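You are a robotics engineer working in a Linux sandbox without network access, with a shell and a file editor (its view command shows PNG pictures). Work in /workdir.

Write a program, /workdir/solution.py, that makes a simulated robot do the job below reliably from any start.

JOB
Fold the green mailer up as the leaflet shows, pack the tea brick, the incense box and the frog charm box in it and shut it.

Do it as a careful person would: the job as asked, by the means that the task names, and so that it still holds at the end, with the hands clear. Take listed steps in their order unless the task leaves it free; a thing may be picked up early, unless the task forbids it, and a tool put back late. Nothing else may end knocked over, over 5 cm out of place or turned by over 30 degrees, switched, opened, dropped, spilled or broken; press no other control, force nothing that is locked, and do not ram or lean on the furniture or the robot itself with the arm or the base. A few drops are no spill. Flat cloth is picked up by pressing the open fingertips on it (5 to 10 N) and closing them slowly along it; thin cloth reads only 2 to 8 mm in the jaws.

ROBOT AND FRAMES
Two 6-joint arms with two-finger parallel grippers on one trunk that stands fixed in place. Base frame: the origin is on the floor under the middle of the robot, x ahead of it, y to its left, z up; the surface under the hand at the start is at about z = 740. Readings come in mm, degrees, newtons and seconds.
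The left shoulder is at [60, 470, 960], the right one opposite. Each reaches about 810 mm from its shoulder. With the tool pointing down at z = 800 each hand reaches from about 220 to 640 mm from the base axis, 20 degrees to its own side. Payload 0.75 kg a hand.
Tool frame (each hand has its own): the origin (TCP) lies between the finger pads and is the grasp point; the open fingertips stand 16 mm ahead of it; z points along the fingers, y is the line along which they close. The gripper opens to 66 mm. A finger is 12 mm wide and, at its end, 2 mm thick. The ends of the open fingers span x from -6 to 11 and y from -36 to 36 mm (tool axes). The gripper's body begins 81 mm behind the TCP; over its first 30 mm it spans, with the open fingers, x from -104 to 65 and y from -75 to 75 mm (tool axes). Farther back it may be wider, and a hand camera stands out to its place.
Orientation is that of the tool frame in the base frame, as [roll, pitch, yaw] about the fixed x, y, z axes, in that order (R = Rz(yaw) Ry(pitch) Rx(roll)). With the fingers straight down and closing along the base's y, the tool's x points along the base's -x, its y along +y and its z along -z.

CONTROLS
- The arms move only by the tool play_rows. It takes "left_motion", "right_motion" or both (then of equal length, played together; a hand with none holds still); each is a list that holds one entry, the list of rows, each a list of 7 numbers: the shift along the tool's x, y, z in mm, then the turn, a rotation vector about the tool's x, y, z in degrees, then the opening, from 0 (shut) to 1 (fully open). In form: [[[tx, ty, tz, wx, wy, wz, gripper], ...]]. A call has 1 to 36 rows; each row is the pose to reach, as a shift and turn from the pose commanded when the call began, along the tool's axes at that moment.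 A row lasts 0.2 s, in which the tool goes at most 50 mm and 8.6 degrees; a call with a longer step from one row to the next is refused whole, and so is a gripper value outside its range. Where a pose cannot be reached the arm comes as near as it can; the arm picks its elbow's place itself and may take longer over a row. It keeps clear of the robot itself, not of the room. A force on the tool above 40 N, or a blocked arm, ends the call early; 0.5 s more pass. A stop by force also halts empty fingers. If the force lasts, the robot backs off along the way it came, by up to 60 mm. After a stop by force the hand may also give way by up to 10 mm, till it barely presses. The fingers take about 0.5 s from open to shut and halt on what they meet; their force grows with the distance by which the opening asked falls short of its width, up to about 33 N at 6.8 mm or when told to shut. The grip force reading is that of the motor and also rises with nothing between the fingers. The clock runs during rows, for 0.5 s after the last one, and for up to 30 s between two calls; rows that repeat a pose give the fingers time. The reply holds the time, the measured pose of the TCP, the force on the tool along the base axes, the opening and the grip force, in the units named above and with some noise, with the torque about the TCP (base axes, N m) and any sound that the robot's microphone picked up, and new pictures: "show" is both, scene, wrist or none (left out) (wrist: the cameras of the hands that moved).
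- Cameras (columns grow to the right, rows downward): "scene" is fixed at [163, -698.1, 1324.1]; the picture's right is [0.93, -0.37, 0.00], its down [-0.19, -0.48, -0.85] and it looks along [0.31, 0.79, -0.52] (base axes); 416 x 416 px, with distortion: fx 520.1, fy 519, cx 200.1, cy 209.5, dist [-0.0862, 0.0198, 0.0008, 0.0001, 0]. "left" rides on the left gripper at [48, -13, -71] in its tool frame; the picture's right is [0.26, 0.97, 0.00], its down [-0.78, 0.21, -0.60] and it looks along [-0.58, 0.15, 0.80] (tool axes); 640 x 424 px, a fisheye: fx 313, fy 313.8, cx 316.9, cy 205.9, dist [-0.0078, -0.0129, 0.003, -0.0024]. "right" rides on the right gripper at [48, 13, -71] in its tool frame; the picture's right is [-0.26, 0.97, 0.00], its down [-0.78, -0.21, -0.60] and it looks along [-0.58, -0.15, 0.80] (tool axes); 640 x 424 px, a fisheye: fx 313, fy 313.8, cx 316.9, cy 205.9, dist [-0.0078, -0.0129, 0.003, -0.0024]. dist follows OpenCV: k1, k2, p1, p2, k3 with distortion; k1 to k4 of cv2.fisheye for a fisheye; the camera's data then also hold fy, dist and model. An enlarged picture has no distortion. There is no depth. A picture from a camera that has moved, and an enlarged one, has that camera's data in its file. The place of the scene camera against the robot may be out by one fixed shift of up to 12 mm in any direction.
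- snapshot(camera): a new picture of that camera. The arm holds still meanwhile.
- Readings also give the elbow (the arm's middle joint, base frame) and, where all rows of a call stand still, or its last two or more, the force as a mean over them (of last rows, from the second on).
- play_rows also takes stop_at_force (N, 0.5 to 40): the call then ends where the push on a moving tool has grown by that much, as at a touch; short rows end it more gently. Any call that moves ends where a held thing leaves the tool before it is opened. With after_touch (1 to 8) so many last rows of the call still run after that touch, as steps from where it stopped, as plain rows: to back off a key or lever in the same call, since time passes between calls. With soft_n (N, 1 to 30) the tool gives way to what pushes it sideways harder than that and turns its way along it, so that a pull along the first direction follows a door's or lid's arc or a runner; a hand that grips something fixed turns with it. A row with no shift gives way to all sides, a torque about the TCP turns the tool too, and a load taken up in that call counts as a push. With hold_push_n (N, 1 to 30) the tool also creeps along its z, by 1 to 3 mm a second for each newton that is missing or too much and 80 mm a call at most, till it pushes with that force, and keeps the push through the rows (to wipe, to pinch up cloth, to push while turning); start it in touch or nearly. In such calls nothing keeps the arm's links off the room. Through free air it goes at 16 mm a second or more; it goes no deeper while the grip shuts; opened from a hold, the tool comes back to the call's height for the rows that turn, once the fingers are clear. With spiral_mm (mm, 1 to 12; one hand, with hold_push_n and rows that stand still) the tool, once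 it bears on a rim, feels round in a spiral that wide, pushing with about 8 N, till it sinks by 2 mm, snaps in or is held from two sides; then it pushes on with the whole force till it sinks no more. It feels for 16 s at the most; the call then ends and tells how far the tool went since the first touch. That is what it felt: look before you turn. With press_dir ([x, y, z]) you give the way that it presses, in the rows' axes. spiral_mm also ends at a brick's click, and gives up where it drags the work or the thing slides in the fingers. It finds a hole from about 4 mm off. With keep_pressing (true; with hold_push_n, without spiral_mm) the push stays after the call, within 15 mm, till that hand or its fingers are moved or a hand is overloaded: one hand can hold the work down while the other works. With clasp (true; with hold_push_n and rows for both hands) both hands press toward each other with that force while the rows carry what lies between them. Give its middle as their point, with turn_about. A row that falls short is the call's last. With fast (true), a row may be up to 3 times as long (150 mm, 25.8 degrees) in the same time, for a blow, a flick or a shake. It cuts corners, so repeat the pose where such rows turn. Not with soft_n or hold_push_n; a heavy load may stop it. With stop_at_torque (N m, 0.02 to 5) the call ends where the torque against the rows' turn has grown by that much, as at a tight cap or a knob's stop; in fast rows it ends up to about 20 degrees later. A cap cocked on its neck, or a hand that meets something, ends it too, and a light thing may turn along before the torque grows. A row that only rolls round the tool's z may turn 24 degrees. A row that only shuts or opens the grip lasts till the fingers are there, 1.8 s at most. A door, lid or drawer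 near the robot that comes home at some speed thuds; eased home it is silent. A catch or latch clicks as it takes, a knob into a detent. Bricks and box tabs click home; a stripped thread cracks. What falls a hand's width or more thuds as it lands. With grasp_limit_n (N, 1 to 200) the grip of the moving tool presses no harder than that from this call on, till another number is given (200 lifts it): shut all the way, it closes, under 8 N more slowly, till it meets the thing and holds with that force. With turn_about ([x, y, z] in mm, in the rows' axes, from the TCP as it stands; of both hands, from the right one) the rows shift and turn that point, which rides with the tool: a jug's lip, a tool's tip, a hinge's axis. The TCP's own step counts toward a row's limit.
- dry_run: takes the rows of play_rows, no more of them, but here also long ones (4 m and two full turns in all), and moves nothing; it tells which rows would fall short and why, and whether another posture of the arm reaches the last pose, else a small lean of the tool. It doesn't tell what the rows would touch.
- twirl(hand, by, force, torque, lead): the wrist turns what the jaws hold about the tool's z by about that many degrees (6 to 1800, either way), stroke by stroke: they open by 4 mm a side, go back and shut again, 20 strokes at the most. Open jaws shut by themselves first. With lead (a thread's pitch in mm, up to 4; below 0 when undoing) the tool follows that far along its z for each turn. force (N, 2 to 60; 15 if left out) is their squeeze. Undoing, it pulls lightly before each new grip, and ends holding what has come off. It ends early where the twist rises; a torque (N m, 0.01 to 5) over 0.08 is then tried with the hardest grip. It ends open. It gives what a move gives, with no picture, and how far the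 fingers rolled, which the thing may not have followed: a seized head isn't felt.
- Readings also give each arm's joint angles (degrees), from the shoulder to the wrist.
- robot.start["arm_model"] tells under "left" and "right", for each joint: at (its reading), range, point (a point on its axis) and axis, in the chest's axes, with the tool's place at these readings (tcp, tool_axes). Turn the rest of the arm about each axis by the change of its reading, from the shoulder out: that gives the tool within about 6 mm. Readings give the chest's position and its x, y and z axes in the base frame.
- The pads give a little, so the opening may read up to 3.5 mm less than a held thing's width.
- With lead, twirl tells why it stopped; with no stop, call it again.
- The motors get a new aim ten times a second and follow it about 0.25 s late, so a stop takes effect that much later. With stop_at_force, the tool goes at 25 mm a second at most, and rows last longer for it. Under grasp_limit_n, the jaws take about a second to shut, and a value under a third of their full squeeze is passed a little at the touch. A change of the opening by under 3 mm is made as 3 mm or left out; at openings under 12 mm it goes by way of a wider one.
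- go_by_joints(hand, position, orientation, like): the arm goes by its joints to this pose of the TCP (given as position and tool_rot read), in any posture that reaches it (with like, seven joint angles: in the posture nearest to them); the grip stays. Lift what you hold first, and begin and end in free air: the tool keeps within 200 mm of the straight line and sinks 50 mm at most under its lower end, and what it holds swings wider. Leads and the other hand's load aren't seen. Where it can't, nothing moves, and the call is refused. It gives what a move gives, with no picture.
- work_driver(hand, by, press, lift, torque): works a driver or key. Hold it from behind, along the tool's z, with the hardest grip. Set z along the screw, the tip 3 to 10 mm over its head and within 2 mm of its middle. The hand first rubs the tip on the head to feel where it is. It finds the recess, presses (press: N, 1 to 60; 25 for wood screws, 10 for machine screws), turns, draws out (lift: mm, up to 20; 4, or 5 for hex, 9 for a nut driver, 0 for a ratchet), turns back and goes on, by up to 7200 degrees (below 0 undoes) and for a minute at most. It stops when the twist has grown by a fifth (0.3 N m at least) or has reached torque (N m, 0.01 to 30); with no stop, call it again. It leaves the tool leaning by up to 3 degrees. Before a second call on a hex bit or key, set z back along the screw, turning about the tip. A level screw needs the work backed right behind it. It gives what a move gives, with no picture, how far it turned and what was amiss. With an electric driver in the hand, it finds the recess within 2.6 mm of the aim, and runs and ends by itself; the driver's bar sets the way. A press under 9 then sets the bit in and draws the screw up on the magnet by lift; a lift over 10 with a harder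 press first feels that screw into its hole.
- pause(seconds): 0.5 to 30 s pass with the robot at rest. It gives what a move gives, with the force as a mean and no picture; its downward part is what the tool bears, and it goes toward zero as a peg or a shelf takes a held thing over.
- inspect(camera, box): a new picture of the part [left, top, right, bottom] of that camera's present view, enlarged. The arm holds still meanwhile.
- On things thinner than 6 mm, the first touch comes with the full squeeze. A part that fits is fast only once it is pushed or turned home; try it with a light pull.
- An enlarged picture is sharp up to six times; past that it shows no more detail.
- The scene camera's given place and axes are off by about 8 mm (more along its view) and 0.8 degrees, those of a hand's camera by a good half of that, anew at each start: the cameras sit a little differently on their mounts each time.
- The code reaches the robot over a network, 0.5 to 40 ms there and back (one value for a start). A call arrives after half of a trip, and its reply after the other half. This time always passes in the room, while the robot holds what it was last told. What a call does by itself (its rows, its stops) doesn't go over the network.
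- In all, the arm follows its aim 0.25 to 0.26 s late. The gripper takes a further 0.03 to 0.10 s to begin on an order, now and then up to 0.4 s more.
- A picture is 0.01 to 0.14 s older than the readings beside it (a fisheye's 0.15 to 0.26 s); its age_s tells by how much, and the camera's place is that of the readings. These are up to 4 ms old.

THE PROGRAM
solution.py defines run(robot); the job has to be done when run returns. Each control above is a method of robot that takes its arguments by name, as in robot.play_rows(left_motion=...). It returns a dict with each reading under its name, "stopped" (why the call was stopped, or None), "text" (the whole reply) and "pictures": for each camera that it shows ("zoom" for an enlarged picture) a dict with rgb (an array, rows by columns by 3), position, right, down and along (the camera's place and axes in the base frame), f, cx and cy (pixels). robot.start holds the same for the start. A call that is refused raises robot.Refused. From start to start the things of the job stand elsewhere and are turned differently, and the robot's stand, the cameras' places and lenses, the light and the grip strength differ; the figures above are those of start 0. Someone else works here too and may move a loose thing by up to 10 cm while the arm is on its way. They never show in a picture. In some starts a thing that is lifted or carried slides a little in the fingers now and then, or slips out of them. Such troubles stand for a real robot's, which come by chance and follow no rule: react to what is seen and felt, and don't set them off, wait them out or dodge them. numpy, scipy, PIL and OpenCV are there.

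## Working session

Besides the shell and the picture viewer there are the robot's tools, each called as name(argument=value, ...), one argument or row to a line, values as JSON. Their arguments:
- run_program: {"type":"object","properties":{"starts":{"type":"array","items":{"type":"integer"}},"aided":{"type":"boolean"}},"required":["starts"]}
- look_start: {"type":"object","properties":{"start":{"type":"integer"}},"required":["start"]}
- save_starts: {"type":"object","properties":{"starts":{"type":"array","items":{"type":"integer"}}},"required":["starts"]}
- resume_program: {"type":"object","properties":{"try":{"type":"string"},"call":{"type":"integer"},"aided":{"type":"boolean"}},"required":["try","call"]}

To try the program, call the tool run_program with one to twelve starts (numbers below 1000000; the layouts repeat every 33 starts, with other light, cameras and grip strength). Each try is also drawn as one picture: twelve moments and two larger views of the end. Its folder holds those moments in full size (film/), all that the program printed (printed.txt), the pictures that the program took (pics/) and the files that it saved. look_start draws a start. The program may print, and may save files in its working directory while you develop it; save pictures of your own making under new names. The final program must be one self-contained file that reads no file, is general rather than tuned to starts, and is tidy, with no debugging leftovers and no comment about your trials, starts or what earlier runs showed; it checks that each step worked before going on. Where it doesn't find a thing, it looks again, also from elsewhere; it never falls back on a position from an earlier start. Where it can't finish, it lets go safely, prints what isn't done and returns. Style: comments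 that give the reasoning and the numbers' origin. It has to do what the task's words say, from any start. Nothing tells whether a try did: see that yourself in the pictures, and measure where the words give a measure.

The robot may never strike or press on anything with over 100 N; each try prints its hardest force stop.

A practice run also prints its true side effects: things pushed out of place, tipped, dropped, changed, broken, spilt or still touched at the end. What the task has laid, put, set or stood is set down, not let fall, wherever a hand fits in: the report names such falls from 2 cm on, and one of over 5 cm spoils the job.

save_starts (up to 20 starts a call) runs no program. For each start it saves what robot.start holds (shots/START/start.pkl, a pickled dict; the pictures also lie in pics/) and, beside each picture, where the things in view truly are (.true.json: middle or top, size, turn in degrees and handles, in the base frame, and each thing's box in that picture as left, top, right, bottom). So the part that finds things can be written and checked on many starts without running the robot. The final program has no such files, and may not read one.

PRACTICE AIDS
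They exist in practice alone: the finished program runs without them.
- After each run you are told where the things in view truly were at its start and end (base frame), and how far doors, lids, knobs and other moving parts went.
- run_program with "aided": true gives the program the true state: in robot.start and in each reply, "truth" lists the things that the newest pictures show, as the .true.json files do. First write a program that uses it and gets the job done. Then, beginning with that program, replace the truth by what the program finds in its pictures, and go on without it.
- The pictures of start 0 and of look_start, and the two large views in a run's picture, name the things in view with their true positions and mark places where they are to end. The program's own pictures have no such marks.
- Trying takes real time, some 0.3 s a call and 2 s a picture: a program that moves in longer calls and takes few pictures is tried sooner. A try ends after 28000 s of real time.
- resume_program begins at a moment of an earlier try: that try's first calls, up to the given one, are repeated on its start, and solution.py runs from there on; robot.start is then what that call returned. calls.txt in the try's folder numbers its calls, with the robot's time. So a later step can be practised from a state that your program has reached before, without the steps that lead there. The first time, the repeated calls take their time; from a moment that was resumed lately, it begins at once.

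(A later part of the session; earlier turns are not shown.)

```bash
cd /workdir/src; cat k_look.py s_run.py f_job.py b_arm.py
```

```text
    # -- Looking

    def picture(self, arm):
        _, q, picture = self.photo(arm)
        return arm.camera(picture, q)

    def watch(self, arm):
        picture = shifted(self.picture(arm), arm.watch_error)
        picture['votes'][arm.other_green & (picture['votes'] > 0)] = 0
        return picture

    def locate(self, *pictures):
        """The free hands step back and look where the mailer is and how it is folded. If they can make no sense of
        what they see, a hand that holds it lets go and looks too."""
        free = [arm for arm in self.arms.values() if not (arm.push.any() or arm.load)]
        for arm in free:
            self.stand_back(arm)
        if not self.stirred:
            return
        guesses, views = [self.mailer, *self.earlier], list(map(self.watch, free))
        self.mailer, misfit = track_mailer([*views, *pictures], guesses, self.creases)
        if len(views) == 2 and self.packed == self.items:
            likeness, angle = lid_by_print(views, self.mailer)
            if likeness > .6:
                self.mailer = self.mailer.changed({'lid': angle})
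        self.earlier, self.stirred = [], False
        self.report_look(guesses, misfit, len(free), len(pictures))
        if misfit > 1000 and any(arm.push.any() for arm in self.arms.values()):
            self.earlier = guesses
            self.hands_off()
            self.locate()

    def sees(self, item, picture, around, reach, least=.64):
        """Whether the item shows in the picture, noting where. Other things on the table match by 0.55 at the most.
        Glare or distance may leave less than that, which is still enough near the place where the item was last."""
        worth, at, yaw = find_item(picture, item, around, reach)
        moved = np.inf if item.at is None else norm((at - item.at)[:2])
        least = min(least, .35 if moved < 8 else .5 if moved < 110 else 1)
        self.report_item(item, worth, at, yaw, least)
        if worth > least:
            item.at, item.yaw = at, yaw
            self.things[item.name] = item.cloud()
        return worth > least

    def find_items(self):
        """Each hand looks over its half of the table, from one place after another while an item is missing."""
        missing = [item for item in self.items if item not in self.packed]
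        for q, arm in itertools.product(self.SEARCH, self.arms.values()):
            if missing:
                self.stand_back(self.arms[-arm.sign])
                self.swing(arm, vec(*q), 1)
                picture = self.picture(arm)
                missing = [item for item in missing if not self.sees(item, picture, (450, 200 * arm.sign, TABLE), 270)]
        self.hands_off()
        for item in missing:
            if not (self.locked and self.look_inside(item, CARD)):
                raise Trouble(f'the {item.name} is not to be seen')

    def look_at(self, item, arm):
        """A hand that is over the item looks at it, and around it as far as someone may have moved it."""
        return self.sees(item, self.picture(arm), item.at, 120)

    def look_inside(self, item, height):
        """A hand looks down into the mailer. Glare may hide part of an item, but nothing else there is like it."""
        arm = self.arms[1]
        self.hands_off()
        self.face(1)
        self.approach(arm, [Pose((-20, 0, 125), upright(180, -self.LEAN), 1)])
        found = self.sees(item, self.picture(arm), self.mailer.origin + height * UP, 80, .45)
        self.stand_back(arm)
        return found

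def run(robot):
    """Takes the steps in the leaflet's order; each raises Trouble if it cannot be seen to have worked."""
    job = Job(robot)
    to_do = [('finding the mailer', job.survey),
             ('finding the three boxes', job.find_items),
             ('making room', job.make_room),
             ('raising the front and back walls', job.raise_walls),
             ('folding the ears in', job.fold_ears),
             ('making the side walls', job.make_sides),
             ('packing the three boxes', job.pack),
             ('shutting the mailer', job.close_lid)]
    try:
        while to_do:
            to_do[0][1]()
            del to_do[0]
        print('The mailer is folded, packed and shut.')
    except Exception as error:  # whatever it was, the hands have to let go
        print(f'Gave up: {error}. Not done: {", ".join(what for what, _ in to_do)}.')
        try:
            job.recover()
        except Exception as error:
            print(f'The hands are not clear: {error}.')
# ---------------------------------------------------------------------------------------------------------------
# The job

class Job(Hands):
    """The leaflet's steps. Strokes are laid out on the die-cut, and their leans are those that keep the hand's body
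    off the standing card. Their forces are what the creases and the tabs take, and stay under the 40 N stop."""

    # Joints from which a hand sees the blank. They differ as much as they can, so that the views tell the
    # errors of the arm's joints apart from those of the camera's mount.
    SURVEY = [(45, 5, 100, 0, 65, -20), (69, 39, 59, -36, 85, -112), (39, 54, 42, 9, 90, -144),
              (26, 30, 98, 51, 77, -43), (28, 1, 142, 70, 54, -42), (38, 21, 128, 149, 30, 75),
              (74, 45, 58, -13, 85, 76), (60, 5, 95, 0, 75, 40)]
    # From here a hand sees the whole mailer past its open fingers, and is out of the other's way.
    WATCH = (14, 5, 120, 66, 67, 18)
    # From the first of these it sees most of its own half of the table, and from the others all of that from nearer.
    SEARCH = [(42, -26, 120, -4, 51, 129), (39, 2, 114, 20, 34, 130), (27, 19, 92, 31, 56, 73),
              (30, 17, 74, 6, 101, 11), (42, 25, 75, -23, 78, -130), (36, 18, 104, -45, 59, -124),
              (21, 2, 122, -43, 37, -113)]

    def survey(self):
        """Looks at the flat blank from many postures, which places it and calibrates both arms against it."""
        for arm in self.arms.values():
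            self.anchor(arm)
            self.bend_elbow(arm)
        self.park(self.arms[-1])
        for _ in range(3):
            views = []
            for arm in self.arms.values():
                for q in self.SURVEY + [self.SEARCH[0], self.WATCH]:
                    self.swing(arm, vec(*q), 1)
                    views.append(self.photo(arm))
                self.park(arm)
            mailer, _ = search_blank([arm.camera(picture, q) for arm, q, picture in views])
            mailer, agreeing = fit_arms(views, mailer)
            if agreeing >= 6:
                self.mailer = mailer
                return self.learn_watch(views[len(self.SURVEY) + 1::len(views) // 2])
        raise Trouble('the flat mailer was not found')

    def learn_watch(self, views):
        """The calibration leaves up to 3 mm in any one posture. For the one used most, that is taken out too."""
        for arm, q, picture in views:
            picture = arm.camera(picture, q)
            change = fit_camera(picture, self.mailer, (10, 5, 3, 3))
            arm.watch_error = np.zeros(6) if change is None else change
            arm.other_green = Sight(shifted(picture, arm.watch_error), self.mailer).other_green()

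# ---------------------------------------------------------------------------------------------------------------
# Arms and hands

# The hand in its tool frame, measured in the cameras' pictures. A finger tapers: for each z, its least and
# greatest x and its thickness. The blocks are the finger rail, the motor, the two cameras and the wrist.
TIP = vec(3.5, 0, 16)
FINGER = np.array([(-72, -23, 24, 31), (-62, -23, 24, 31), (-50, -31, 32, 27), (-41, -27, 28, 26), (-29, -22, 21, 23),
                   (-14, -14.5, 16, 16.5), (4, -6, 11, 8), (10, -2.5, 8, 4.5), (16, .5, 6.5, 1.5)])
BLOCKS = np.array([[(-30, -79, -98), (30, 79, -72)], [(-42, -36, -135), (35, 36, -72)],
                   [(35, -24, -92), (63, 24, -70)], [(-118, -23, -130), (-75, 23, -97)],
                   [(-85, -20, -136), (-40, 20, -110)], [(-30, -30, -230), (30, 30, -135)]], float)
# The trunk's deck overhangs the near edge of the table: how far it juts out, and its lower and upper side.
DECK = (175, 815, 855)


def block_points(low, high, spacing=12):
    axes = [np.linspace(a, b, int((b - a) / spacing) + 2) for a, b in zip(low, high)]
    points = np.stack(np.meshgrid(*axes, indexing='ij'), -1).reshape(-1, 3)
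    return points[((points == low) | (points == high)).any(1)]


BODY_POINTS = np.vstack([block_points(*block) for block in BLOCKS])
FINGER_POINTS = np.array([(x, y, z) for z, a, b, t in FINGER for x in np.linspace(a, b, 4) for y in (0, t / 2, t)])


def hand_points(tcp, axes, grip):
    finger = FINGER_POINTS + 33 * grip * Y
    return np.vstack([finger, finger * [1, -1, 1], BODY_POINTS]) @ axes.T + tcp


def hand_distance(tcp, axes, grip, points):
    """How near the given points come to a hand; 0 where one is inside it, and 50 at most."""
    local = (points - tcp) @ axes
    local = local[(np.abs(local + (28, 0, 107)) < (140, 130, 173)).all(1)]
    if not len(local):
        return 50.0
    outside = np.maximum(np.abs(local - BLOCKS.mean(1)[:, None]) - np.diff(BLOCKS, axis=1) / 2, 0)
    body = np.sqrt(np.einsum('bpk,bpk->bp', outside, outside).min())
    x, y, z = local[:, 0], np.abs(local[:, 1]) - 33 * grip, local[:, 2]
    low, high, thick = (np.interp(z, FINGER[:, 0], FINGER[:, k]) for k in (1, 2, 3))
    gaps = np.c_[.9 * np.maximum(low - x, x - high), np.maximum(-y, .9 * (y - thick)), np.maximum(z - 16, -72 - z)]
    return min(body, np.linalg.norm(np.maximum(gaps, 0), axis=1).min(), 50.0)


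def deck_distance(points):
    front, low, high = DECK
    above = np.maximum(points[:, 2] - high, low - points[:, 2])
    return np.hypot(np.maximum(points[:, 0] - front, 0), np.maximum(above, 0)).min()


def leaflet_distance(points):
    """The leaflet leans back by 30 degrees behind the work, so the hands keep on this side of such a plane."""
    return ((580 - points[:, 0]) * cos(30) + (points[:, 2] - TABLE) * sin(30)).min()


def clutter_distance(points):
    """Other people's things stand at the table's two ends, up to 130 mm high."""
    return np.maximum(330 - np.abs(points[:, 1]), points[:, 2] - TABLE - 130).min()


class Arm:
    """One arm: its kinematics, its calibration and what it was last told."""

    REAL = [0, 1, 3, 4, 5, 6]  # the third of the seven joints listed is fixed

    def __init__(self, start, name):
        model = start['arm_model'][name]
        points = np.array(model['point'])[self.REAL]
        self.name, self.sign = name, 1 if name == 'left' else -1
        self.limits = np.array(model['range'])[self.REAL]
        self.shoulder = points[1] + np.round(start['chest position'])
        upper = points[2] - points[1]
        self.upper, self.fore = norm(upper), norm(points[4] - points[2])
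        self.reach = norm(model['tcp'] - points[4])
        # The upper arm leans further ahead than its joint reads. It may also lean back, so the sign counts.
        self.kink = atan2(upper @ rz(-self.sign * model['at'][0]) @ X, upper[2]) - model['at'][1]
        # What the readings are off by: six joint zeros, the arm's foot, the camera's place and its turn.
        self.errors = np.zeros(15)
        self.read(start)
        self.goal, self.sent = self.q.copy(), self.q.copy()
        self.grip, self.push = self.gap / 66, NONE
        self.load = None  # the item that it carries
        # For the posture from which it watches the mailer: what its camera is still off by, and where it sees
        # green that is not the mailer's.
        self.watch_error, self.other_green = np.zeros(6), None

    def chain(self, q):
        """TCP, tool axes, and a point and the axis of each joint."""
        waist = rz(-self.sign * q[0])
        forearm = waist @ ry(q[1] + q[2])
        rolled = forearm @ rz(-self.sign * q[3])
        tool = rolled @ ry(q[4]) @ rz(-self.sign * q[5])
        elbow = self.shoulder + self.upper * waist @ vec(sin(q[1] + self.kink), 0, cos(q[1] + self.kink))
        wrist = elbow + self.fore * forearm[:, 2]
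        points = np.array([self.shoulder, self.shoulder, elbow, wrist, wrist, wrist])
        axes = np.array([-self.sign * UP, waist[:, 1], waist[:, 1], -self.sign * forearm[:, 2], rolled[:, 1],
                         -self.sign * tool[:, 2]])
        return wrist + self.reach * tool[:, 2], tool, points, axes

    def jacobian(self, q):
        tcp, _, points, axes = self.chain(q)
        return np.vstack([np.radians(np.cross(axes, tcp - points).T), axes.T])

    def read(self, reply):
        """Take the readings over. The pose is given more finely than the joints, so it refines them."""
        if self.name + '_position' not in reply:
            return
        q = np.array(reply[self.name + '_joint angles'])[self.REAL]
        tcp, tool = self.chain(q)[:2]
        seen = Rotation.from_euler('xyz', reply[self.name + '_tool_rot'], degrees=True).as_matrix()
        miss = np.r_[reply[self.name + '_position'] - tcp, turn_of(seen @ tool.T)]
        weight = vec(10, 10, 10, 20, 20, 20)
        system = np.vstack([self.jacobian(q) * weight[:, None], 30 * np.eye(6)])
        self.q = q + np.linalg.lstsq(system, np.r_[miss * weight, np.zeros(6)], rcond=None)[0]
        self.gap = reply[self.name + '_finger_gap']
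        self.force = np.array(reply[self.name + '_wrist_force'])

    def pose(self, q, errors=None):
        """Where the TCP and its axes truly are when the joints read q."""
        errors = self.errors if errors is None else errors
        tcp, tool = self.chain(q + errors[:6])[:2]
        return tcp + errors[6:9], tool

    def postures(self, tcp, tool):
        """The joint readings that give this true pose: none, or the wrist bent either way."""
        to_wrist = tcp - self.errors[6:9] - self.reach * tool[:, 2] - self.shoulder
        span, bearing = norm(to_wrist), atan2(to_wrist[1], to_wrist[0])
        if span > self.upper + self.fore - 2 or span < 100:
            return []
        slope = atan2(norm(to_wrist[:2]), to_wrist[2])
        upper = slope - np.degrees(np.arccos((self.upper ** 2 + span ** 2 - self.fore ** 2) / (2 * self.upper * span)))
        fore = slope + np.degrees(np.arccos((self.fore ** 2 + span ** 2 - self.upper ** 2) / (2 * self.fore * span)))
        rest = (rz(bearing) @ ry(fore)).T @ tool
        roll, bend = atan2(rest[1, 2], rest[0, 2]), atan2(norm(rest[:2, 2]), rest[2, 2])
        spin = atan2(rest[2, 1], -rest[2, 0])
        found = [vec(-self.sign * bearing, upper - self.kink, fore - upper + self.kink, -self.sign * wrap(roll + half),
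                     way * bend, -self.sign * wrap(spin + half)) - self.errors[:6] for half, way in ((0, 1), (180, -1))]
        return [q for q in found if self.margin(q) > 1]

    def margin(self, q):
        return min((q - self.limits[:, 0]).min(), (self.limits[:, 1] - q).min())

    def ease(self, q):
        """Degrees to spare before a joint's stop, or the stretched elbow or wrist, where control gets poor."""
        return min(self.margin(q) + 15, abs(q[4]), q[2] - self.kink)

    def command(self, q, heading):
        """The joints to ask for so that the soft arm is at q and exerts self.push, its joints going the ways `heading`.

        Sag, friction band and stiffness (N m per degree) are fitted to the gap between commands and readings.
        """
        tcp, _, points, axes = self.chain(q)
        at_wrist, at_tcp = (-(np.cross(p - points, UP) * axes).sum(1) for p in (points[4], tcp))
        sag = vec(0, -1.22 * at_wrist[1] / 400, -.33 * at_wrist[2] / 250, -.0023 * at_tcp[3], -.001 * at_tcp[4], 0)
        band = vec(.18, 1.05 * at_wrist[1] / 400, .4 * at_wrist[2] / 250, .15, .25, .15)
        torque = np.cross(axes, tcp - points) @ self.push / 1000
        # Under load the friction is less sure, so a lead that would take from the push is left out.
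        heading = np.where(heading * torque < -.3, 0, heading)
        return q + sag + band * heading + torque / vec(2.6, 3.8, 6.2, 1.1, 2.2, .5)

    def camera(self, picture, q, errors=None):
        """A picture of the hand's camera, with the camera put where it truly was."""
        errors = self.errors if errors is None else errors
        (read_at, read_axes), (at, axes) = self.chain(q)[:2], self.pose(q, errors)
        change = axes @ turn(errors[12:]) @ read_axes.T
        place = at + axes @ (read_axes.T @ (picture['position'] - read_at) + errors[9:12])
        return dict(picture, position=place, **{k: change @ picture[k] for k in ('right', 'down', 'along')})
```

```bash
cd /workdir/src; cat dry.py z_dev.py td.py t1.py; sed -n 265,290p g_fold.py; ls ../runs | tail -20; ls ../runs/135_start73019 ../runs/134_start73019; cat ../runs/135_start73019/marks.txt; ls ../dev | grep -v solution_ | grep -v src_
```

```text
# [L=layout] dry.py trial.py : runs a trial without the robot, printing margins per move
import pickle,glob,sys,time,os,hashlib
H=hashlib.md5()
open('/workdir/tmp/all%d.py'%os.getpid(),'w').write(src:=''.join(open(f).read() for f in sorted(glob.glob('/workdir/src/[a-s]_*.py'))+['/workdir/src/z_dev.py']+sys.argv[1:2]))
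os.rename('/workdir/tmp/all%d.py'%os.getpid(),'/workdir/tmp/all.py')
exec(compile(src,'/workdir/tmp/all.py','exec'))
LAY=pickle.load(open('/workdir/tmp/lay.pkl','rb')); V=int(os.environ.get('V',1))
class Fake:
    start=pickle.load(open('/workdir/shots/14/start.pkl','rb'))
    class Refused(Exception): pass
class Dry(Dev):
    def __init__(s,L):
        super().__init__(Fake); s.T={}; s.lay=LAY[L]; t=s.lay['green mailer']; s.mailer=Mailer(*t['centre'][:2],wrap(t['yaw']+90)); s.acc={}; s.rows=0
        if M: s.mailer=Mailer(*M)
        s.low={}
        for a in s.arms.values(): a.goal=a.q=a.sent=s.PARK.copy()
    def call(s,c,**k):
        H.update(repr((c,{n:(np.round(v,2)+0).tolist() if n.endswith('motion') else v for n,v in sorted(k.items())})).encode())
        for a in s.arms.values():
            a.q=a.goal.copy(); a.force=-a.push; a.gap=a.grip*66 or (s.want if k.get('grasp_limit_n')==8 or a.load else 55 if k.get('grasp_limit_n',9)<=3 else 2)
        s.locked|={s.side} if s.own.push[2]<-20 and s.aim(s.own).at[2]>65 and s.fold(('side',1))>85 else set(); s.t+=.5+.2*max([len(v[0]) for n,v in k.items() if n.endswith('motion')]+[0]); s.n+=1
        return {'stopped':None,'text':''}
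    def photo(s,a): pass
    def by_joints(s,a,q): a.goal=a.q=a.sent=q.copy()
    def play(s,tr,**o):
        for a,rows in tr.items():
            ot=s.arms[-a.sign]; O=hand_points(*ot.pose(ot.goal),ot.grip)
            for q,g,_ in rows:
                p,R=a.pose(q); P=hand_points(p,R,g)
                v=[a.ease(q),deck_distance(P),hand_distance(p,R,g,O) if len(tr)==1 else 60,P[-len(BODY_POINTS):,2].min()-TABLE,leaflet_distance(P),np.abs(P[P[:,2]<TABLE+45,1]).max(initial=0)*-1]
                s.acc[a.name]=np.minimum(s.acc.get(a.name,[999]*6),v)
        super().play(tr,**o)
    def say(s,*w):
        if V or w[0] in('TROUBLE',) or str(w[1:2])=="('aside',)": print(*[round(x,1) if isinstance(x,float) else x for x in w])
    def report_stage(s,what,stage,tried):
        s.what=what[:3]+what.split()[-1][:4] if what else ''
        if s.acc: s.say('      ease/deck/hand/table/leaf/low y',*[f"{h} {v.round().astype(int)}" for h,v in s.acc.items()]); s.acc={}
        s.say('#',what,s.side,stage,tried,'t',s.t)
    def peek(s,tag=''):
        if V>1: s.report_stage(tag,'','')
    def rehearse(s,a,p):
        r=super().rehearse(a,p)
        if sys._getframe(1).f_code.co_name=='approach': s.low[s.what]=min(s.low.get(s.what,99),round(r[0]))
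        return r
    def picture(s,a): pass
    def watch(s,a): pass
    def report_look(s,*a): pass
    def mark(s,n): pass
    def sees(s,i,*a):
        if i.at is None: s.true_item(i)
        s.want=i.size[1]; s.things[i.name]=i.cloud(); return True
    def bring_in_reach(s,i): a=i.at; super().bring_in_reach(i); print('drag',i.name,fm(i.at[:2]-a[:2]))
    def true_item(s,i):
        t=s.lay[i.name]; i.at,i.yaw=vec(*t['centre'][:2],TABLE),t['yaw']; s.things[i.name]=i.cloud()
    def tie(s): pass
    def survey(s): pass
track_mailer=lambda p,g,c:(g[0],0)
Ms=eval('['+os.environ.get('M','None')+']'); Ms=Ms if Ms[0] is None or hasattr(Ms[0],'__len__') else [Ms]
for L,M in itertools.product(eval(os.environ.get('L','22')+','),Ms):
    t=time.time(); b=Dry(L); b.what=''
    try: trial(b); r='ok'
    except Trouble as e: b.report_trouble(e); r='FAIL'
    print('layout',L,M or '',r,'cpu %.0f'%(time.time()-t),'sim %.0f'%b.t,'calls',b.n,H.hexdigest()[:8],*([f'{k}={v}' for k,v in b.low.items() if v<24] if M else []),flush=True)


import pickle, time, traceback
from PIL import Image
np.set_printoptions(precision=1, suppress=True, linewidth=200)
TRUE={'front wall':'front','back wall':'back','lid':'lid','tuck flap':'tuck'}
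for _w,_s in(('left',1),('right',-1)):
    for _a,_b in(('front ear','front ear'),('back ear','back ear'),('lid wing','wing'),('outer wall','side'),('wall top','top'),('inner wall','inner')): TRUE[f'{_w} {_a}']=(_b,_s)
ZOOM=()
def short(k): return k if isinstance(k,str) else ''.join(w[0] for w in k[0].split()).upper()+'-+'[k[1]>0]
def fm(v,k=0): return ' '.join(f'%.{k}f'%x for x in v)
class Dev(Job):
    def __init__(s,robot):
        super().__init__(robot); s.log=[]; s.T={}; s.n=0; s.k=0; s.off=np.zeros(3); s.t=0
        if 'STATE' in globals():
            st=min(map(pickle.loads,STATE),key=lambda st:sum(norm(a.q-st['arms'][k]['q'])+norm(a.shoulder-st['arms'][k]['shoulder'])+100*abs(st['rest'].get('t',0)-robot.start['time']) for k,a in s.arms.items()))
            for k,a in s.arms.items(): a.__dict__.update(st['arms'][k])
            s.__dict__.update(st['rest']); s.mailer=Mailer(*st['mailer']); s.face(s.side); s.stirred=True
            for i,v in zip(s.items,st.get('items',[])): i.at,i.yaw=v
            s.packed=[i for i in s.items if i.name in st.get('packed',[])]
        s.note(robot.start,'start')
    def say(s,*w):
        with open('trace.txt','a') as f: print(s.n,*[round(x,1) if isinstance(x,float) else x for x in w],file=f)
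    def mark(s,name):
        m=s.mailer
        st={'arms':{k:a.__dict__ for k,a in s.arms.items()},'mailer':(m.x,m.y,m.yaw,m.folds),'rest':{k:v for k,v in s.__dict__.items() if k not in('robot','arms','own','other','mailer','log','items','earlier','packed')},'packed':[i.name for i in s.packed],'items':[(i.at,i.yaw) for i in s.items]}
        pickle.dump(st,open(f'state_{name}.pkl','wb')); open('marks.txt','a').write(f'{name} {s.n}\n'); s.say('== mark',name,'t',s.t)
    def note(s,r,control):
        for t in r.get('truth') or []: s.T[t['name'].replace('green mailer ','')]=dict(t,n=s.n)
        m=s.mailer; s.t=r.get('time',s.t)
        s.log.append(dict(r,control=control,n=s.n,side=s.side,off=s.off,mailer=m and (m.x,m.y,m.yaw,dict(m.folds)),items=[(i.at,i.yaw) for i in s.items],arm={k:dict(q=a.q,goal=a.goal,gap=a.gap,errors=a.errors,grip=a.grip,sent=a.sent,push=a.push) for k,a in s.arms.items()}))
    def call(s,control,**kw):
        try: r=super().call(control,**kw)
        except s.robot.Refused as e: s.n+=1; s.say('! refused',control,str(e)[:200]); raise
        s.n+=1; s.note(r,control)
        odd=[l for l in r['text'].split('\n') if not l.startswith(('left_','right_','chest','time')) and 'joints allow' not in l and 'stops so far' not in l and l.strip()]
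        if odd and control=='play_rows': s.say('!',str(odd)[:250])
        return r
    def true_place(s):
        t=s.T['green mailer']; A=[(0,0)]; B=[t['centre'][:2]]
        for n,xy in(('front wall',(-50.5,0)),('back wall',(50.5,0)),('left outer wall',(0,88.3)),('right outer wall',(0,-88.3))):
            if n in s.T and s.T[n]['n']==t['n']: A.append(xy); B.append(s.T[n]['pivot'][:2])
        A=np.array(A,float);B=np.array(B,float)
        return least_squares(lambda x:np.r_[(A@rz(x[2])[:2,:2].T+x[:2]-B).ravel(),wrap(x[2]-t['yaw']-90)],[*B[0],wrap(t['yaw']+90)]).x
    def true_folds(s,age=99999): return {k:s.T[n]['now'] for n,k in TRUE.items() if n in s.T and s.T[n]['n']>=s.n-age}
    def tie(s):
        if not s.T: return
        p=s.true_place(); m=s.mailer; d=m.yaw-p[2]; s.off=np.r_[vec(m.x,m.y)-rz(d)[:2,:2]@p[:2],d]; s.say('tie',p,s.off)
    def truth(s):
        p=s.true_place(); xy=rz(s.off[2])[:2,:2]@p[:2]+s.off[:2]; return Mailer(*xy,p[2]+s.off[2],{**s.mailer.folds,**s.true_folds(2)})
    def report_look(s,guesses,misfit,n,extra):
        m=s.mailer; s.log[-1]['look']=dict(watch={k:(a.watch_error,a.other_green) for k,a in s.arms.items()},n=n,extra=extra,guesses=[(g.x,g.y,g.yaw,g.folds) for g in guesses],est=(m.x,m.y,m.yaw,m.folds),creases=list(s.creases),misfit=misfit)
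        g=guesses[0]; new=[f'{short(k)}={m.folds[k]:.0f}' for k in CREASES if any(abs(x.folds[k]-m.folds[k])>4 for x in guesses)]
        if not s.T: return s.say('look',n,extra,'mis',misfit,'m',fm((m.x,m.y,m.yaw),1),*new)
        t=s.truth(); s.log[-1]['look']['true']=(t.x,t.y,t.yaw,t.folds); d=vec(m.x-t.x,m.y-t.y,m.yaw-t.yaw)
        bad=[f'{short(k)}={t.folds[k]:.0f}{m.folds[k]-t.folds[k]:+.0f}' for k in s.creases if abs(m.folds[k]-t.folds[k])>(18 if k[0] in('top','inner') or t.folds[k]<0 else 7)]
        s.say('LOOK' if bad or misfit>80 or np.abs(d).max()>3.5 else 'look',n,extra,'mis',misfit,'d',fm(d,1),*new,*(['WRONG']+bad if bad else []))
    def report_item(s,item,worth,at,yaw,least):
        t=s.T.get(item.name); w=['item',item.name[:3],'w %.2f'%worth,'ok' if worth>least else 'no',fm(at[:2]),'%.0f'%yaw]
        if t: w+=['d',fm(at[:2]-rz(s.off[2])[:2,:2]@t['centre'][:2]-s.off[:2],1),'%.0f'%wrap(yaw-t['yaw']-s.off[2])]
        if worth>least or least<.5 or item.at is not None and norm(at-item.at)<130: s.say(*w)
    def peek(s,tag=''):
        if not s.T: return
        if tag in ZOOM: s.zoom(s.own,None)
        t=s.T['green mailer']; F=s.frame.T; a=s.own; o=s.other; p=s.true_place()
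        s.say('  ',tag,'at',fm(s.where(a).at),'miss',fm(s.where(a).at-s.aim(a).at,1),'F',fm(F@a.force),'gap',a.gap,'| oF',fm(F@o.force),'| m',fm((*p,t['tilt']),1),s.changes())
    def zoom(s,a,point,half=60):
        tcp,R=a.pose(a.q); p=s.mailer.origin+s.frame@(s.where(a).at if point is None else point)
        cam=dict(position=tcp+R@vec(48,-13*a.sign,-71),right=R@vec(.26*a.sign,.97,0),down=R@vec(-.78,.21*a.sign,-.6),along=R@vec(-.58,.15*a.sign,.8),f=313,cx=317,cy=206,model='fisheye',dist=[0,0,0,0])
        u,v=np.clip(project(cam,p)[0],(half,half),(640-half,424-half)); s.call('inspect',camera=a.name,box=[int(u-half),int(v-half),int(u+half),int(v+half)])
    def peek_arm(s,a,tag):
        if not s.T: return
        p=s.true_place()
        its=[f"{i.name[:3]} {fm(rz(-p[2])@(vec(*t['centre'])-vec(*p[:2],TABLE)))} {wrap(2*(t['yaw']-p[2]))/2:.0f}/{t['tilt']}" for i in s.items for t in[s.T[i.name]] if t['n']==s.n]
        s.say('  ',tag,'at',fm(s.where(a).at),'miss',fm(s.where(a).at-s.aim(a).at,1),'F',fm(s.frame.T@a.force),'gap',a.gap,'| m',fm(p,1),*its)
    def changes(s):
        seen=s.__dict__.setdefault('seen',{}); new={k:v for k,v in s.true_folds().items() if abs(v-seen.get(k,0))>1.5}; seen.update(new)
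        return ' '.join(f'{short(k)}={v:.0f}' for k,v in new.items())
    def report(s,*w): s.say('    ',*w)
    def report_stage(s,what,stage,tried):
        m=s.mailer; s.say('#',what,s.side,'stage',stage,tried,'m',fm((m.x,m.y,m.yaw)),s.changes())
    def report_trouble(s,e): s.say('TROUBLE',repr(e)[:200],[f'{f.name}:{f.lineno}' for f in traceback.extract_tb(e.__traceback__)][1:7])
    def save(s):
        pickle.dump(s.log,open('log.pkl','wb'))
def run(robot):
    b=Dev(robot)
    try: trial(b); print('END',b.n,b.t)
    except Exception as e:
        b.report_trouble(e); print('FAIL',b.n,repr(e)[:200]); b.save(); b.recover()
    finally: b.save()
def trial(b):
    b.survey(); b.tie(); b.find_items()
    for a in b.arms.values(): b.say('errors',a.name,a.errors,'watch',a.watch_error)
    b.mark('cal')
    for step in(b.make_room,b.raise_walls,b.fold_ears,b.make_sides):
        step(); b.mark(step.__name__)
def trial(b):
    b.survey(); b.tie(); b.find_items()
    b.mark('cal')
    for step in(b.make_room,b.raise_walls,b.fold_ears,b.make_sides,b.pack,b.close_lid):
        step(); b.mark(step.__name__)
    def cam(self, flap, stance, angles, leans, depth, grip):
        """Poses that take a raised flap through the angles by its edge. `leans` pairs angles with the hand's lean."""
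        poses = [self.behind(flap, stance, a, np.interp(a, *leans), depth, grip) for a in angles]
        start = poses[0].moved(11 * flap.way)
        return [start.moved(50 * UP + 14 * flap.way), start, *poses]

    def arc(self, flap, stance, keys, grip=0):
        """Poses of a fingertip on a flap's outer face, through keys of distance from the crease, angle and lean."""
        crease = PANELS[flap.creases[0]][2]
        hinge = vec(*flap.edge, CARD / 2) * (1 - np.abs(flap.way)) + crease * flap.way
        keys = np.array(keys, float)
        keys = [keys[0]] + [a + k * (b - a) for a, b in zip(keys, keys[1:])
                            for k in steps(0, 1, 5 / max(abs(b - a)[1], 5))]
        return [finger_at(hinge + radius * flap.along(angle) + 2.5 * flap.along(angle - 90), flap.tool(stance, lean),
                          -flap.way, grip) for radius, angle, lean in keys]

    def push_over(self, flap, hold, stances, stroke_for, forces=()):
        """Bends a wall over with the stroke, in the stance that suits it best, pressing it down before the way back."""
        there, back = self.prepare({stance: stroke_for(stance) for stance in stances}, hold,
                                   [dict.fromkeys(flap.creases, a) for a in steps(0, 165 if forces else 90, 15)])
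        self.go(self.own, *there, speed=12)
        self.peek('there')
        for force in forces:
            self.go(self.own, *[there[-1].moved(push=-k * force * UP) for k in (.8, 1, 1)])
            self.peek(force)
        self.go(self.own, *back, speed=12)
132_start160
132_start280
132_start379
132_start389
133_start379
134_start128950
134_start224
134_start284466
134_start350208
134_start379
134_start412
134_start41877
134_start500001
134_start612345
134_start73019
134_start777013
134_start905112
135_start284466
135_start412
135_start73019
../runs/134_start73019:
calls.txt
film
film.png
pics
printed.txt
solution.py

../runs/135_start73019:
calls.txt
film
film.png
log.pkl
marks.txt
pics
printed.txt
solution.py
state_back.pkl
state_cal.pkl
state_ears.pkl
state_fold_ears.pkl
state_front1.pkl
state_make_room.pkl
state_make_sides.pkl
state_raise_walls.pkl
state_side-1.pkl
state_side1.pkl
state_square.pkl
trace.txt
cal 60
make_room 170
front1 192
back 249
square 274
raise_walls 289
ears 359
fold_ears 359
side1 459
side-1 558
make_sides 558
base.py
clear.py
cover.py
cover2.py
ctl.py
d_see_old.py
dbg.py
ds.py
e1.py
e2.py
e3.py
e4.py
e5.py
e6.py
e7.py
e8.py
e9.py
ed.py
eis.py
env.py
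env2.py
evc.py
evi.py
evm.py
evs.py
gripmap.py
hold.py
inside.py
itempic.py
itemset.py
itemstat.py
kin.py
lidst.py
mis.py
mk.sh
mkds.py
model.py
opening.py
ops.py
par.sh
prer.py
rect.py
relook.py
retry.py
rimtip.py
rng.py
rolls.py
rolls2.py
sheet.py
sides.sh
starts.py
tr.sh
tru.py
v.sh
vi.py
vj.py
vw.py
```

```bash
cd /workdir; cat runs/134_start73019/printed.txt; grep -n "errors" runs/135_start73019/trace.txt; grep -n "SQUARE_PLACE\|SLANT_PLACES\|^STANCES\|^ASIDE\|FRONT_FLAP =" -A1 src/c_card.py
cat > tmp/r1.py <<'E'
import pickle,sys,glob
exec(open('/workdir/solution.py').read())
class F:
    start=pickle.load(open('/workdir/shots/14/start.pkl','rb'))
    class Refused(Exception): pass
np.set_printoptions(precision=1,suppress=True,linewidth=200)
def load(f):
    st=pickle.load(open(f,'rb')); b=Job(F)
    for k,a in b.arms.items(): a.__dict__.update(st['arms'][k])
    b.__dict__.update(st['rest']); b.mailer=Mailer(*st['mailer']); b.face(b.side); return b
b=load('runs/135_start73019/state_side1.pkl')
b.face(-1)
print(b.mailer.x,b.mailer.y,b.mailer.yaw,b.station)
for x,y,yaw in [(b.station[0]+dx,b.station[1]+dy,dw) for dx in(-10,0,10) for dy in(-10,0,10) for dw in(-3,0,3)]:
    b.mailer=b.shaped({('side',1):32,('top',1):1,('inner',1):28}).changed({'x':x,'y':y,'yaw':yaw})
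    parts=b.crease_stroke()+b.roll_stroke()
    e,rows=b.rehearse(b.own,sum(parts,[]))
    w=min(rows,key=lambda r:b.own.ease(r[0]))[0] if rows else None
    print(x,y,yaw,round(e,1),w,[round(b.rehearse(b.own,p)[0]) for p in parts])
print(b.own.limits)
E
python3 tmp/r1.py
```

```text
A setback in raising the side walls and rolling them in: the right hand cannot make its stroke.
A setback in raising the side walls and rolling them in: the right hand cannot make its stroke.
A setback in raising the side walls and rolling them in: the right hand cannot make its stroke.
A setback in raising the side walls and rolling them in: the right hand cannot make its stroke.
Gave up: raising the side walls and rolling them in. Not done: making the side walls, packing the three boxes, shutting the mailer.
5:60 errors left [ 0.  -0.2 -0.1 -1.4 -2.2 -0.6 -7.6  1.2 -1.1 -2.3  3.2  0.2  0.3 -0.2  0.5] watch [-0.5  0.5 -0.4  0.   0.  -0.1]
6:60 errors right [-0.5  0.1 -0.3  3.2  0.5  1.5  7.6 -1.2 -0.5  1.9 -0.2  4.3  0.1 -0.2  3.9] watch [-0.1 -0.3 -0.2  0.1  0.1 -0. ]
12:SLANT_PLACES, SQUARE_PLACE = [(350, -8, 45), (350, 8, -45)], (396, 0, 0)
13-BASE_POINTS = [(6, -40), (6, -20), (0, -40), (0, -20), (0, -55)]  # where a fingertip can pin its floor
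--
133:ASIDE = (0, 12, -12, 24, -24)
134:STANCES = list(itertools.product((90, -90), ASIDE))  # in which the jaws close across a flap's edge
135:FRONT_FLAP = Flap(['front'], 'front', (-117.8, 45))
136-TUCK_FLAP = Flap(['tuck'], 'tuck', (TUCK_END, 20))
405.68984104027084 -5.012912080866302 -4.440109725564671 (396, 0, 0)
386 -10 -3 16.0 [  33.8   22.4  129.2   62.4   18.5 -174. ] [16, 40, 23, 22]
386 -10 0 16.5 [  32.    23.5  126.6   57.7   21.3 -173.5] [16, 40, 26, 24]
386 -10 3 16.6 [  30.4   24.8  123.9   53.6   24.1 -173.4] [17, 40, 28, 27]
386 0 -3 17.4 [  40.8   25.8  121.7   52.7   17.4 -157.4] [17, 39, 23, 22]
386 0 0 19.0 [  33.5   24.1  125.4   56.7   21.  -171. ] [19, 39, 26, 25]
386 0 3 18.9 [  31.8   25.4  122.7   52.8   23.8 -171.1] [19, 39, 28, 27]
386 10 -3 17.3 [  42.1   26.5  120.2   50.5   17.3 -154. ] [17, 37, 23, 22]
386 10 0 20.0 [  40.4   27.4  118.3   48.8   20.  -156.3] [20, 37, 26, 25]
386 10 3 21.3 [  33.2   25.9  121.5   51.8   23.5 -168.7] [21, 37, 28, 27]
396 -10 -3 18.1 [  32.9   23.2  127.3   59.5   19.4 -171.9] [18, 39, 24, 23]
396 -10 0 18.3 [  31.1   24.4  124.7   55.3   22.2 -171.7] [18, 39, 27, 26]
396 -10 3 18.1 [  29.6   25.7  121.9   51.6   25.  -171.9] [18, 39, 29, 28]
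396 0 -3 18.4 [  39.8   26.6  119.9   50.5   18.4 -156. ] [18, 38, 24, 23]
396 0 0 20.7 [  32.6   25.   123.5   54.3   21.9 -169.3] [21, 38, 27, 26]
396 0 3 20.3 [  31.    26.3  120.7   50.8   24.8 -169.7] [20, 38, 29, 28]
396 10 -3 18.3 [  41.    27.3  118.4   48.4   18.3 -152.7] [18, 36, 24, 23]
396 10 0 21.0 [  39.4   28.3  116.5   46.9   21.  -155.2] [21, 36, 27, 26]
396 10 3 22.6 [  32.4   26.8  119.5   49.9   24.5 -167.4] [23, 36, 29, 28]
406 -10 -3 19.5 [  37.5   26.8  119.6   50.2   19.5 -157.7] [20, 38, 25, 24]
406 -10 0 19.9 [  30.2   25.3  122.7   53.1   23.1 -170.1] [20, 38, 28, 27]
406 -10 3 19.5 [  28.8   26.7  119.8   49.7   26.  -170.5] [20, 38, 30, 29]
406 0 -3 19.4 [  38.8   27.5  118.1   48.4   19.4 -154.7] [19, 37, 25, 24]
406 0 0 22.1 [  37.2   28.5  116.    46.8   22.1 -156.9] [22, 37, 28, 27]
406 0 3 21.7 [  30.2   27.2  118.7   48.9   25.8 -168.3] [22, 37, 30, 29]
406 10 -3 19.4 [  40.    28.2  116.6   46.5   19.4 -151.6] [19, 35, 25, 25]
406 10 0 22.1 [  38.4   29.2  114.6   45.2   22.1 -154.2] [22, 35, 28, 27]
406 10 3 23.9 [  31.5   27.8  117.5   48.    25.6 -166.1] [24, 35, 30, 30]
[[-175.  175.]
 [-104.   70.]
 [   2.  178.]
 [-175.  175.]
 [-105.  126.]
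 [-175.  175.]]
```

```bash
cd /workdir; cat runs/134_start284466/printed.txt; sed -n 272,292p runs/134_start284466/calls.txt | cut -c1-250; grep -n "scoop\|loaded\| up \|lifting the front\|choose\|pin " runs/135_start412/trace.txt | head -30 | cut -c1-200
```

```text
Gave up: a move was cut short: out of reach. Not done: folding the ears in, making the side walls, packing the three boxes, shutting the mailer.
272 770.4 s play_rows
273 770.4 s snapshot
274 774.8 s play_rows
275 776.2 s go_by_joints
276 780.0 s play_rows
277 787.8 s play_rows
278 790.5 s play_rows
279 795.7 s play_rows
280 798.5 s play_rows
281 800.6 s go_by_joints
282 805.7 s play_rows
283 806.8 s go_by_joints
284 807.6 s go_by_joints
285 809.7 s play_rows
286 811.1 s play_rows
287 811.9 s go_by_joints
288 813.2 s play_rows
289 815.4 s play_rows
290 821.6 s play_rows
291 829.4 s play_rows
292 831.8 s play_rows
40:102 # lifting the front wall -1 stage 0 [0] m 351 -12 43 
41:102      choose (90, 0) 32.0
42:102      pin [22. 35.  3.] [-0.5  0.3 -0.8] 50.0
46:114    loaded at -96 46 3 miss -4.0 0.8 -0.6 F -17 1 9 gap 40.3 | oF 8 4 20 | m 348.0 -16.0 42.7 0.0 
47:115    up at -60 48 57 miss 8.0 3.3 2.5 F 0 0 -2 gap 0.0 | oF 8 4 21 | m 349.2 -14.6 43.1 0.0 
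49:119 # lifting the front wall -1 stage 0 [1] m 353 -14 44 
50:119      choose (90, 0) 32.0
52:126    loaded at -97 45 2 miss -4.2 0.2 -0.7 F -17 -0 11 gap 37.7 | oF 8 -1 20 | m 349.4 -14.4 43.2 0.0 
53:127    up at -60 49 58 miss 8.9 4.0 3.8 F -1 -0 -1 gap 0.4 | oF 9 -1 22 | m 350.2 -14.0 43.7 0.0 front=2
55:131 # lifting the front wall -1 stage 0 [2] m 354 -13 44 
56:131      choose (90, 0) 32.0
58:138    loaded at -96 46 3 miss -3.3 0.2 -0.4 F -20 1 8 gap 38.9 | oF 10 0 23 | m 350.2 -13.8 43.9 0.0 
59:139    up at -62 48 54 miss 6.5 2.8 1.8 F -4 -1 -2 gap 12.6 | oF 10 1 23 | m 350.4 -13.8 44.0 0.0 front=73
61:143 # lifting the front wall -1 stage 1 [3] m 354 -13 45 front=33
64:143      choose (90, 12) 29.6
65:146      pin [150. -10.   3.] [ 0.7 -0.  -0.7] 50.0
69:159    loaded at 256 21 5 miss 2.5 1.2 -0.7 F 12 1 8 gap 43.7 | oF 1 1 26 | m 353.2 -11.4 44.2 0.0 
70:160    up at 232 21 54 miss 1.2 1.4 -0.2 F 10 5 6 gap 43.3 | oF -1 1 26 | m 353.0 -12.0 44.4 0.0 tuck=52
73:164      choose (-90, 12) 29.6
74:166      pin [140. -10.   3.] [ 0.6  0.3 -0.7] 50.0
79:176      pin [   0. -145.    3.] [ 0.3  0.6 -0.7] 25.3
84:186      choose (-112, 24) 12.3
105:220      choose (90, -12) 29.5
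106:220      pin [  10. -152.    3.] [-0.2  0.4 -0.9] 16.1
117:235      choose (180, 0, (55, 55), (-25, 5, 30)) 14.7
118:237      pin [  6. -40.   3.] [ 0.1  0.2 -1. ] 12.1
125:250      choose (210, 0, (45, 35), (-8, 5, 25)) 24.0
126:252      pin [  6. -40.   3.] [-0.   0.4 -0.9] 11.5
133:269      choose (300, 0, (55, 55), (-15, 10, 35)) 23.5
134:275      pin [  6. -40.   3.] [ 0.2 -0.1 -1. ] 12.0
```

```bash
cd /workdir; grep -h "errors" runs/1[0-3]*/trace.txt | awk '{print $3}' | sort | uniq -c; cat > tmp/r2.py <<'E'
exec(open('tmp/r1.py').read().split("b=load")[0])
import glob
E=[]
for f in sorted(glob.glob('runs/1[0-3]*/state_cal.pkl')):
    st=pickle.load(open(f,'rb'))
    for k in(1,-1): E.append(st['arms'][k]['errors'])
E=np.array(E); print(len(E)); print(E.std(0)); print(E.min(0)); print(E.max(0))
b=load('runs/135_start73019/state_side1.pkl'); b.face(-1)
b.mailer=b.shaped({('side',1):32,('top',1):1,('inner',1):28}).changed({'x':396,'y':-5,'yaw':0})
parts=b.crease_stroke()+b.roll_stroke()
for p in parts:
    e,rows=b.rehearse(b.own,p); print('part')
    for r in rows: print(r[0],round(b.own.ease(r[0])))
E
python3 tmp/r2.py | head -120 | cut -c1-150 | awk 'NR<24 || (NR>85 && NR%2==0)'; grep -n "def upright" -A8 src/a_math.py
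```

```text
      4 left
      4 right
152
[0.6 0.3 0.3 2.5 1.6 1.1 4.2 2.  1.  3.4 2.7 4.5 0.3 0.3 0.9]
[ -2.   -0.8  -1.   -7.6  -4.6  -2.7  -8.6  -4.6  -2.5  -8.6  -6.1 -12.8  -0.7  -1.1  -2.4]
[ 2.1  0.8  0.5  8.   3.4  4.   8.6  4.6  1.9 10.3  6.9 14.5  0.6  0.6  3.9]
part
[  31.8   12.8  122.7   35.1   31.1 -148.5] 31
[  31.8   16.5  123.6   40.4   27.6 -154.6] 28
[  31.8   20.5  124.    46.9   24.6 -161.9] 25
[  31.8   24.7  124.1   54.8   22.  -170.5] 19
[  34.8   25.9  121.5   52.4   21.5 -165.2] 21
[  37.5   27.2  118.6   49.4   21.1 -159.5] 21
[  38.    26.5  118.2   47.1   21.7 -156.6] 22
[  38.5   25.9  117.6   44.9   22.2 -153.8] 22
[  39.    25.5  116.9   42.8   22.8 -151.1] 23
[  39.6   25.1  116.2   40.9   23.3 -148.5] 23
[  40.3   25.   115.3   39.1   23.8 -146. ] 24
[  40.9   24.9  114.4   37.4   24.2 -143.5] 24
[  41.6   25.   113.3   35.9   24.7 -141.3] 25
[  42.7   25.1  111.9   28.9   25.7 -136.5] 26
[  43.7   25.3  110.3   22.6   27.2 -132.5] 27
[  44.7   25.7  108.7   17.    28.9 -129.2] 29
[  45.7   26.1  107.    12.2   31.  -126.7] 31
[  46.7   26.7  105.3    8.    33.2 -125. ] 33
[  36.9   20.7  117.5 -142.8  -27.7   25.5] 28
[  38.4   21.6  115.9 -144.1  -27.7   28.2] 28
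[  39.7   22.6  114.1 -145.5  -27.7   30.9] 28
[  41.1   23.6  112.3 -146.9  -27.8   33.6] 28
[  41.9   24.4  111.1 -146.6  -27.7   34.6] 28
[  42.1   25.   110.5 -144.5  -27.4   34. ] 27
[  42.4   25.6  109.9 -142.4  -27.1   33.4] 27
[  42.7   26.3  109.3 -140.3  -26.9   32.7] 27
[  43.    26.9  108.6 -138.1  -26.7   32. ] 27
[  43.5   27.6  107.7 -137.5  -26.6   32.5] 27
[  44.2   28.2  106.4 -138.6  -26.7   34.3] 27
[  45.    28.9  105.1 -139.8  -26.7   36.1] 27
part
[  47.4   29.2  102.3   24.4   28.3 -132.7] 28
[  51.6   31.6   95.     3.4   38.7 -121.8] 39
[  55.    36.1   85.8   -7.4   52.3 -122.1] 49
[  56.2   40.3   79.5  -11.3   59.9 -121.6] 45
[  55.9   42.4   77.7  -12.1   60.7 -121.5] 43
69:def upright(yaw, lean_x=0, lean_y=0):
70-    """A tool that points down with its camera looking toward `yaw` (it closes across that way),
71-    then leant so that the wrist goes toward +x and +y by the given angles."""
72-    return turn([-lean_y, lean_x, 0]) @ rz(yaw) @ ry(180)
73-
74-
75-def steps(first, last, most):
76-    """Values after `first` up to `last`, at most `most` apart."""
77-    return np.linspace(first, last, int(np.ceil(abs(last - first) / most - 1e-9)) + 1)[1:]
```

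```bash
cd /workdir; nproc; cat dev/par.sh; cat > tmp/r3.py <<'E'
exec(open('tmp/r1.py').read().split("b=load")[0])
import glob
S=[pickle.load(open(f,'rb')) for f in sorted(glob.glob('runs/1[0-3]*/state_cal.pkl'))]
b=load('runs/135_start73019/state_side1.pkl')
def stroke(self,lean,extra,factor):
    def otf(side, top, depth, lean, force, slant):
        p=self.on_top_fold(side, top, depth, lean, force, slant)
        return p.moved(axes=turn(-6 * Y) @ upright(180 + factor * max(lean, 0), 0, lean))
    side, top = self.fold(('side', 1)), self.fold(('top', 1))
    rise = through(otf, (side - 5, top, 14, lean, 0, 0), (65, 3, 16, lean, 0, 0), (90, 3, 18, 0, 2, 70))
    s=rise[0].moved(42*Y,axes=rise[0].axes@rz(-extra))
    return [s.moved(75*UP),s,*rise]
rng=np.random.default_rng(0); R=[]
V=[(26,0,1.3),(26,12,1.3),(26,12,1.6),(22,12,1.6),(18,12,1.6),(14,12,1.6)]
for n in range(300):
    st=S[n%len(S)]
    for k,a in b.arms.items(): a.errors=st['arms'][k]['errors']*1.3
    b.face(rng.choice([1,-1]))
    b.mailer=b.shaped({('side',1):rng.uniform(20,45),('top',1):1,('inner',1):28}).changed({'x':396+rng.uniform(-8,8),'y':rng.uniform(-8,8),'yaw':rng.uniform(-3,3)})
    parts=b.crease_stroke()+b.roll_stroke()
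    R.append([b.rehearse(b.own,stroke(b,*v)+sum(parts[1:],[]))[0] for v in V]+[b.rehearse(b.own,sum(parts[1:],[]))[0]])
R=np.array(R)
for v,r in zip(V+['rest'],R.T): print(v,np.percentile(r,[0,1,3,10,50]),(r<15).mean())
E
python3 tmp/r3.py
```

```text
2
#!/bin/bash
# par.sh script run... : runs the script on the runs, two at a time
s=$1; shift; printf '%s\n' "$@" | OMP_NUM_THREADS=1 OPENBLAS_NUM_THREADS=1 xargs -P2 -n1 python3 $s
(26, 0, 1.3) [ 0.   0.  15.5 17.2 21.3] 0.03
(26, 12, 1.3) [16.1 16.8 17.2 19.  22.4] 0.0
(26, 12, 1.6) [16.2 16.8 17.2 19.1 22.5] 0.0
(22, 12, 1.6) [16.1 17.  17.4 19.1 22.7] 0.0
(18, 12, 1.6) [16.7 18.  18.6 19.9 23.5] 0.0
(14, 12, 1.6) [18.8 20.1 20.6 21.8 25.3] 0.0
rest [20.6 21.3 21.8 23.5 26.8] 0.0
```

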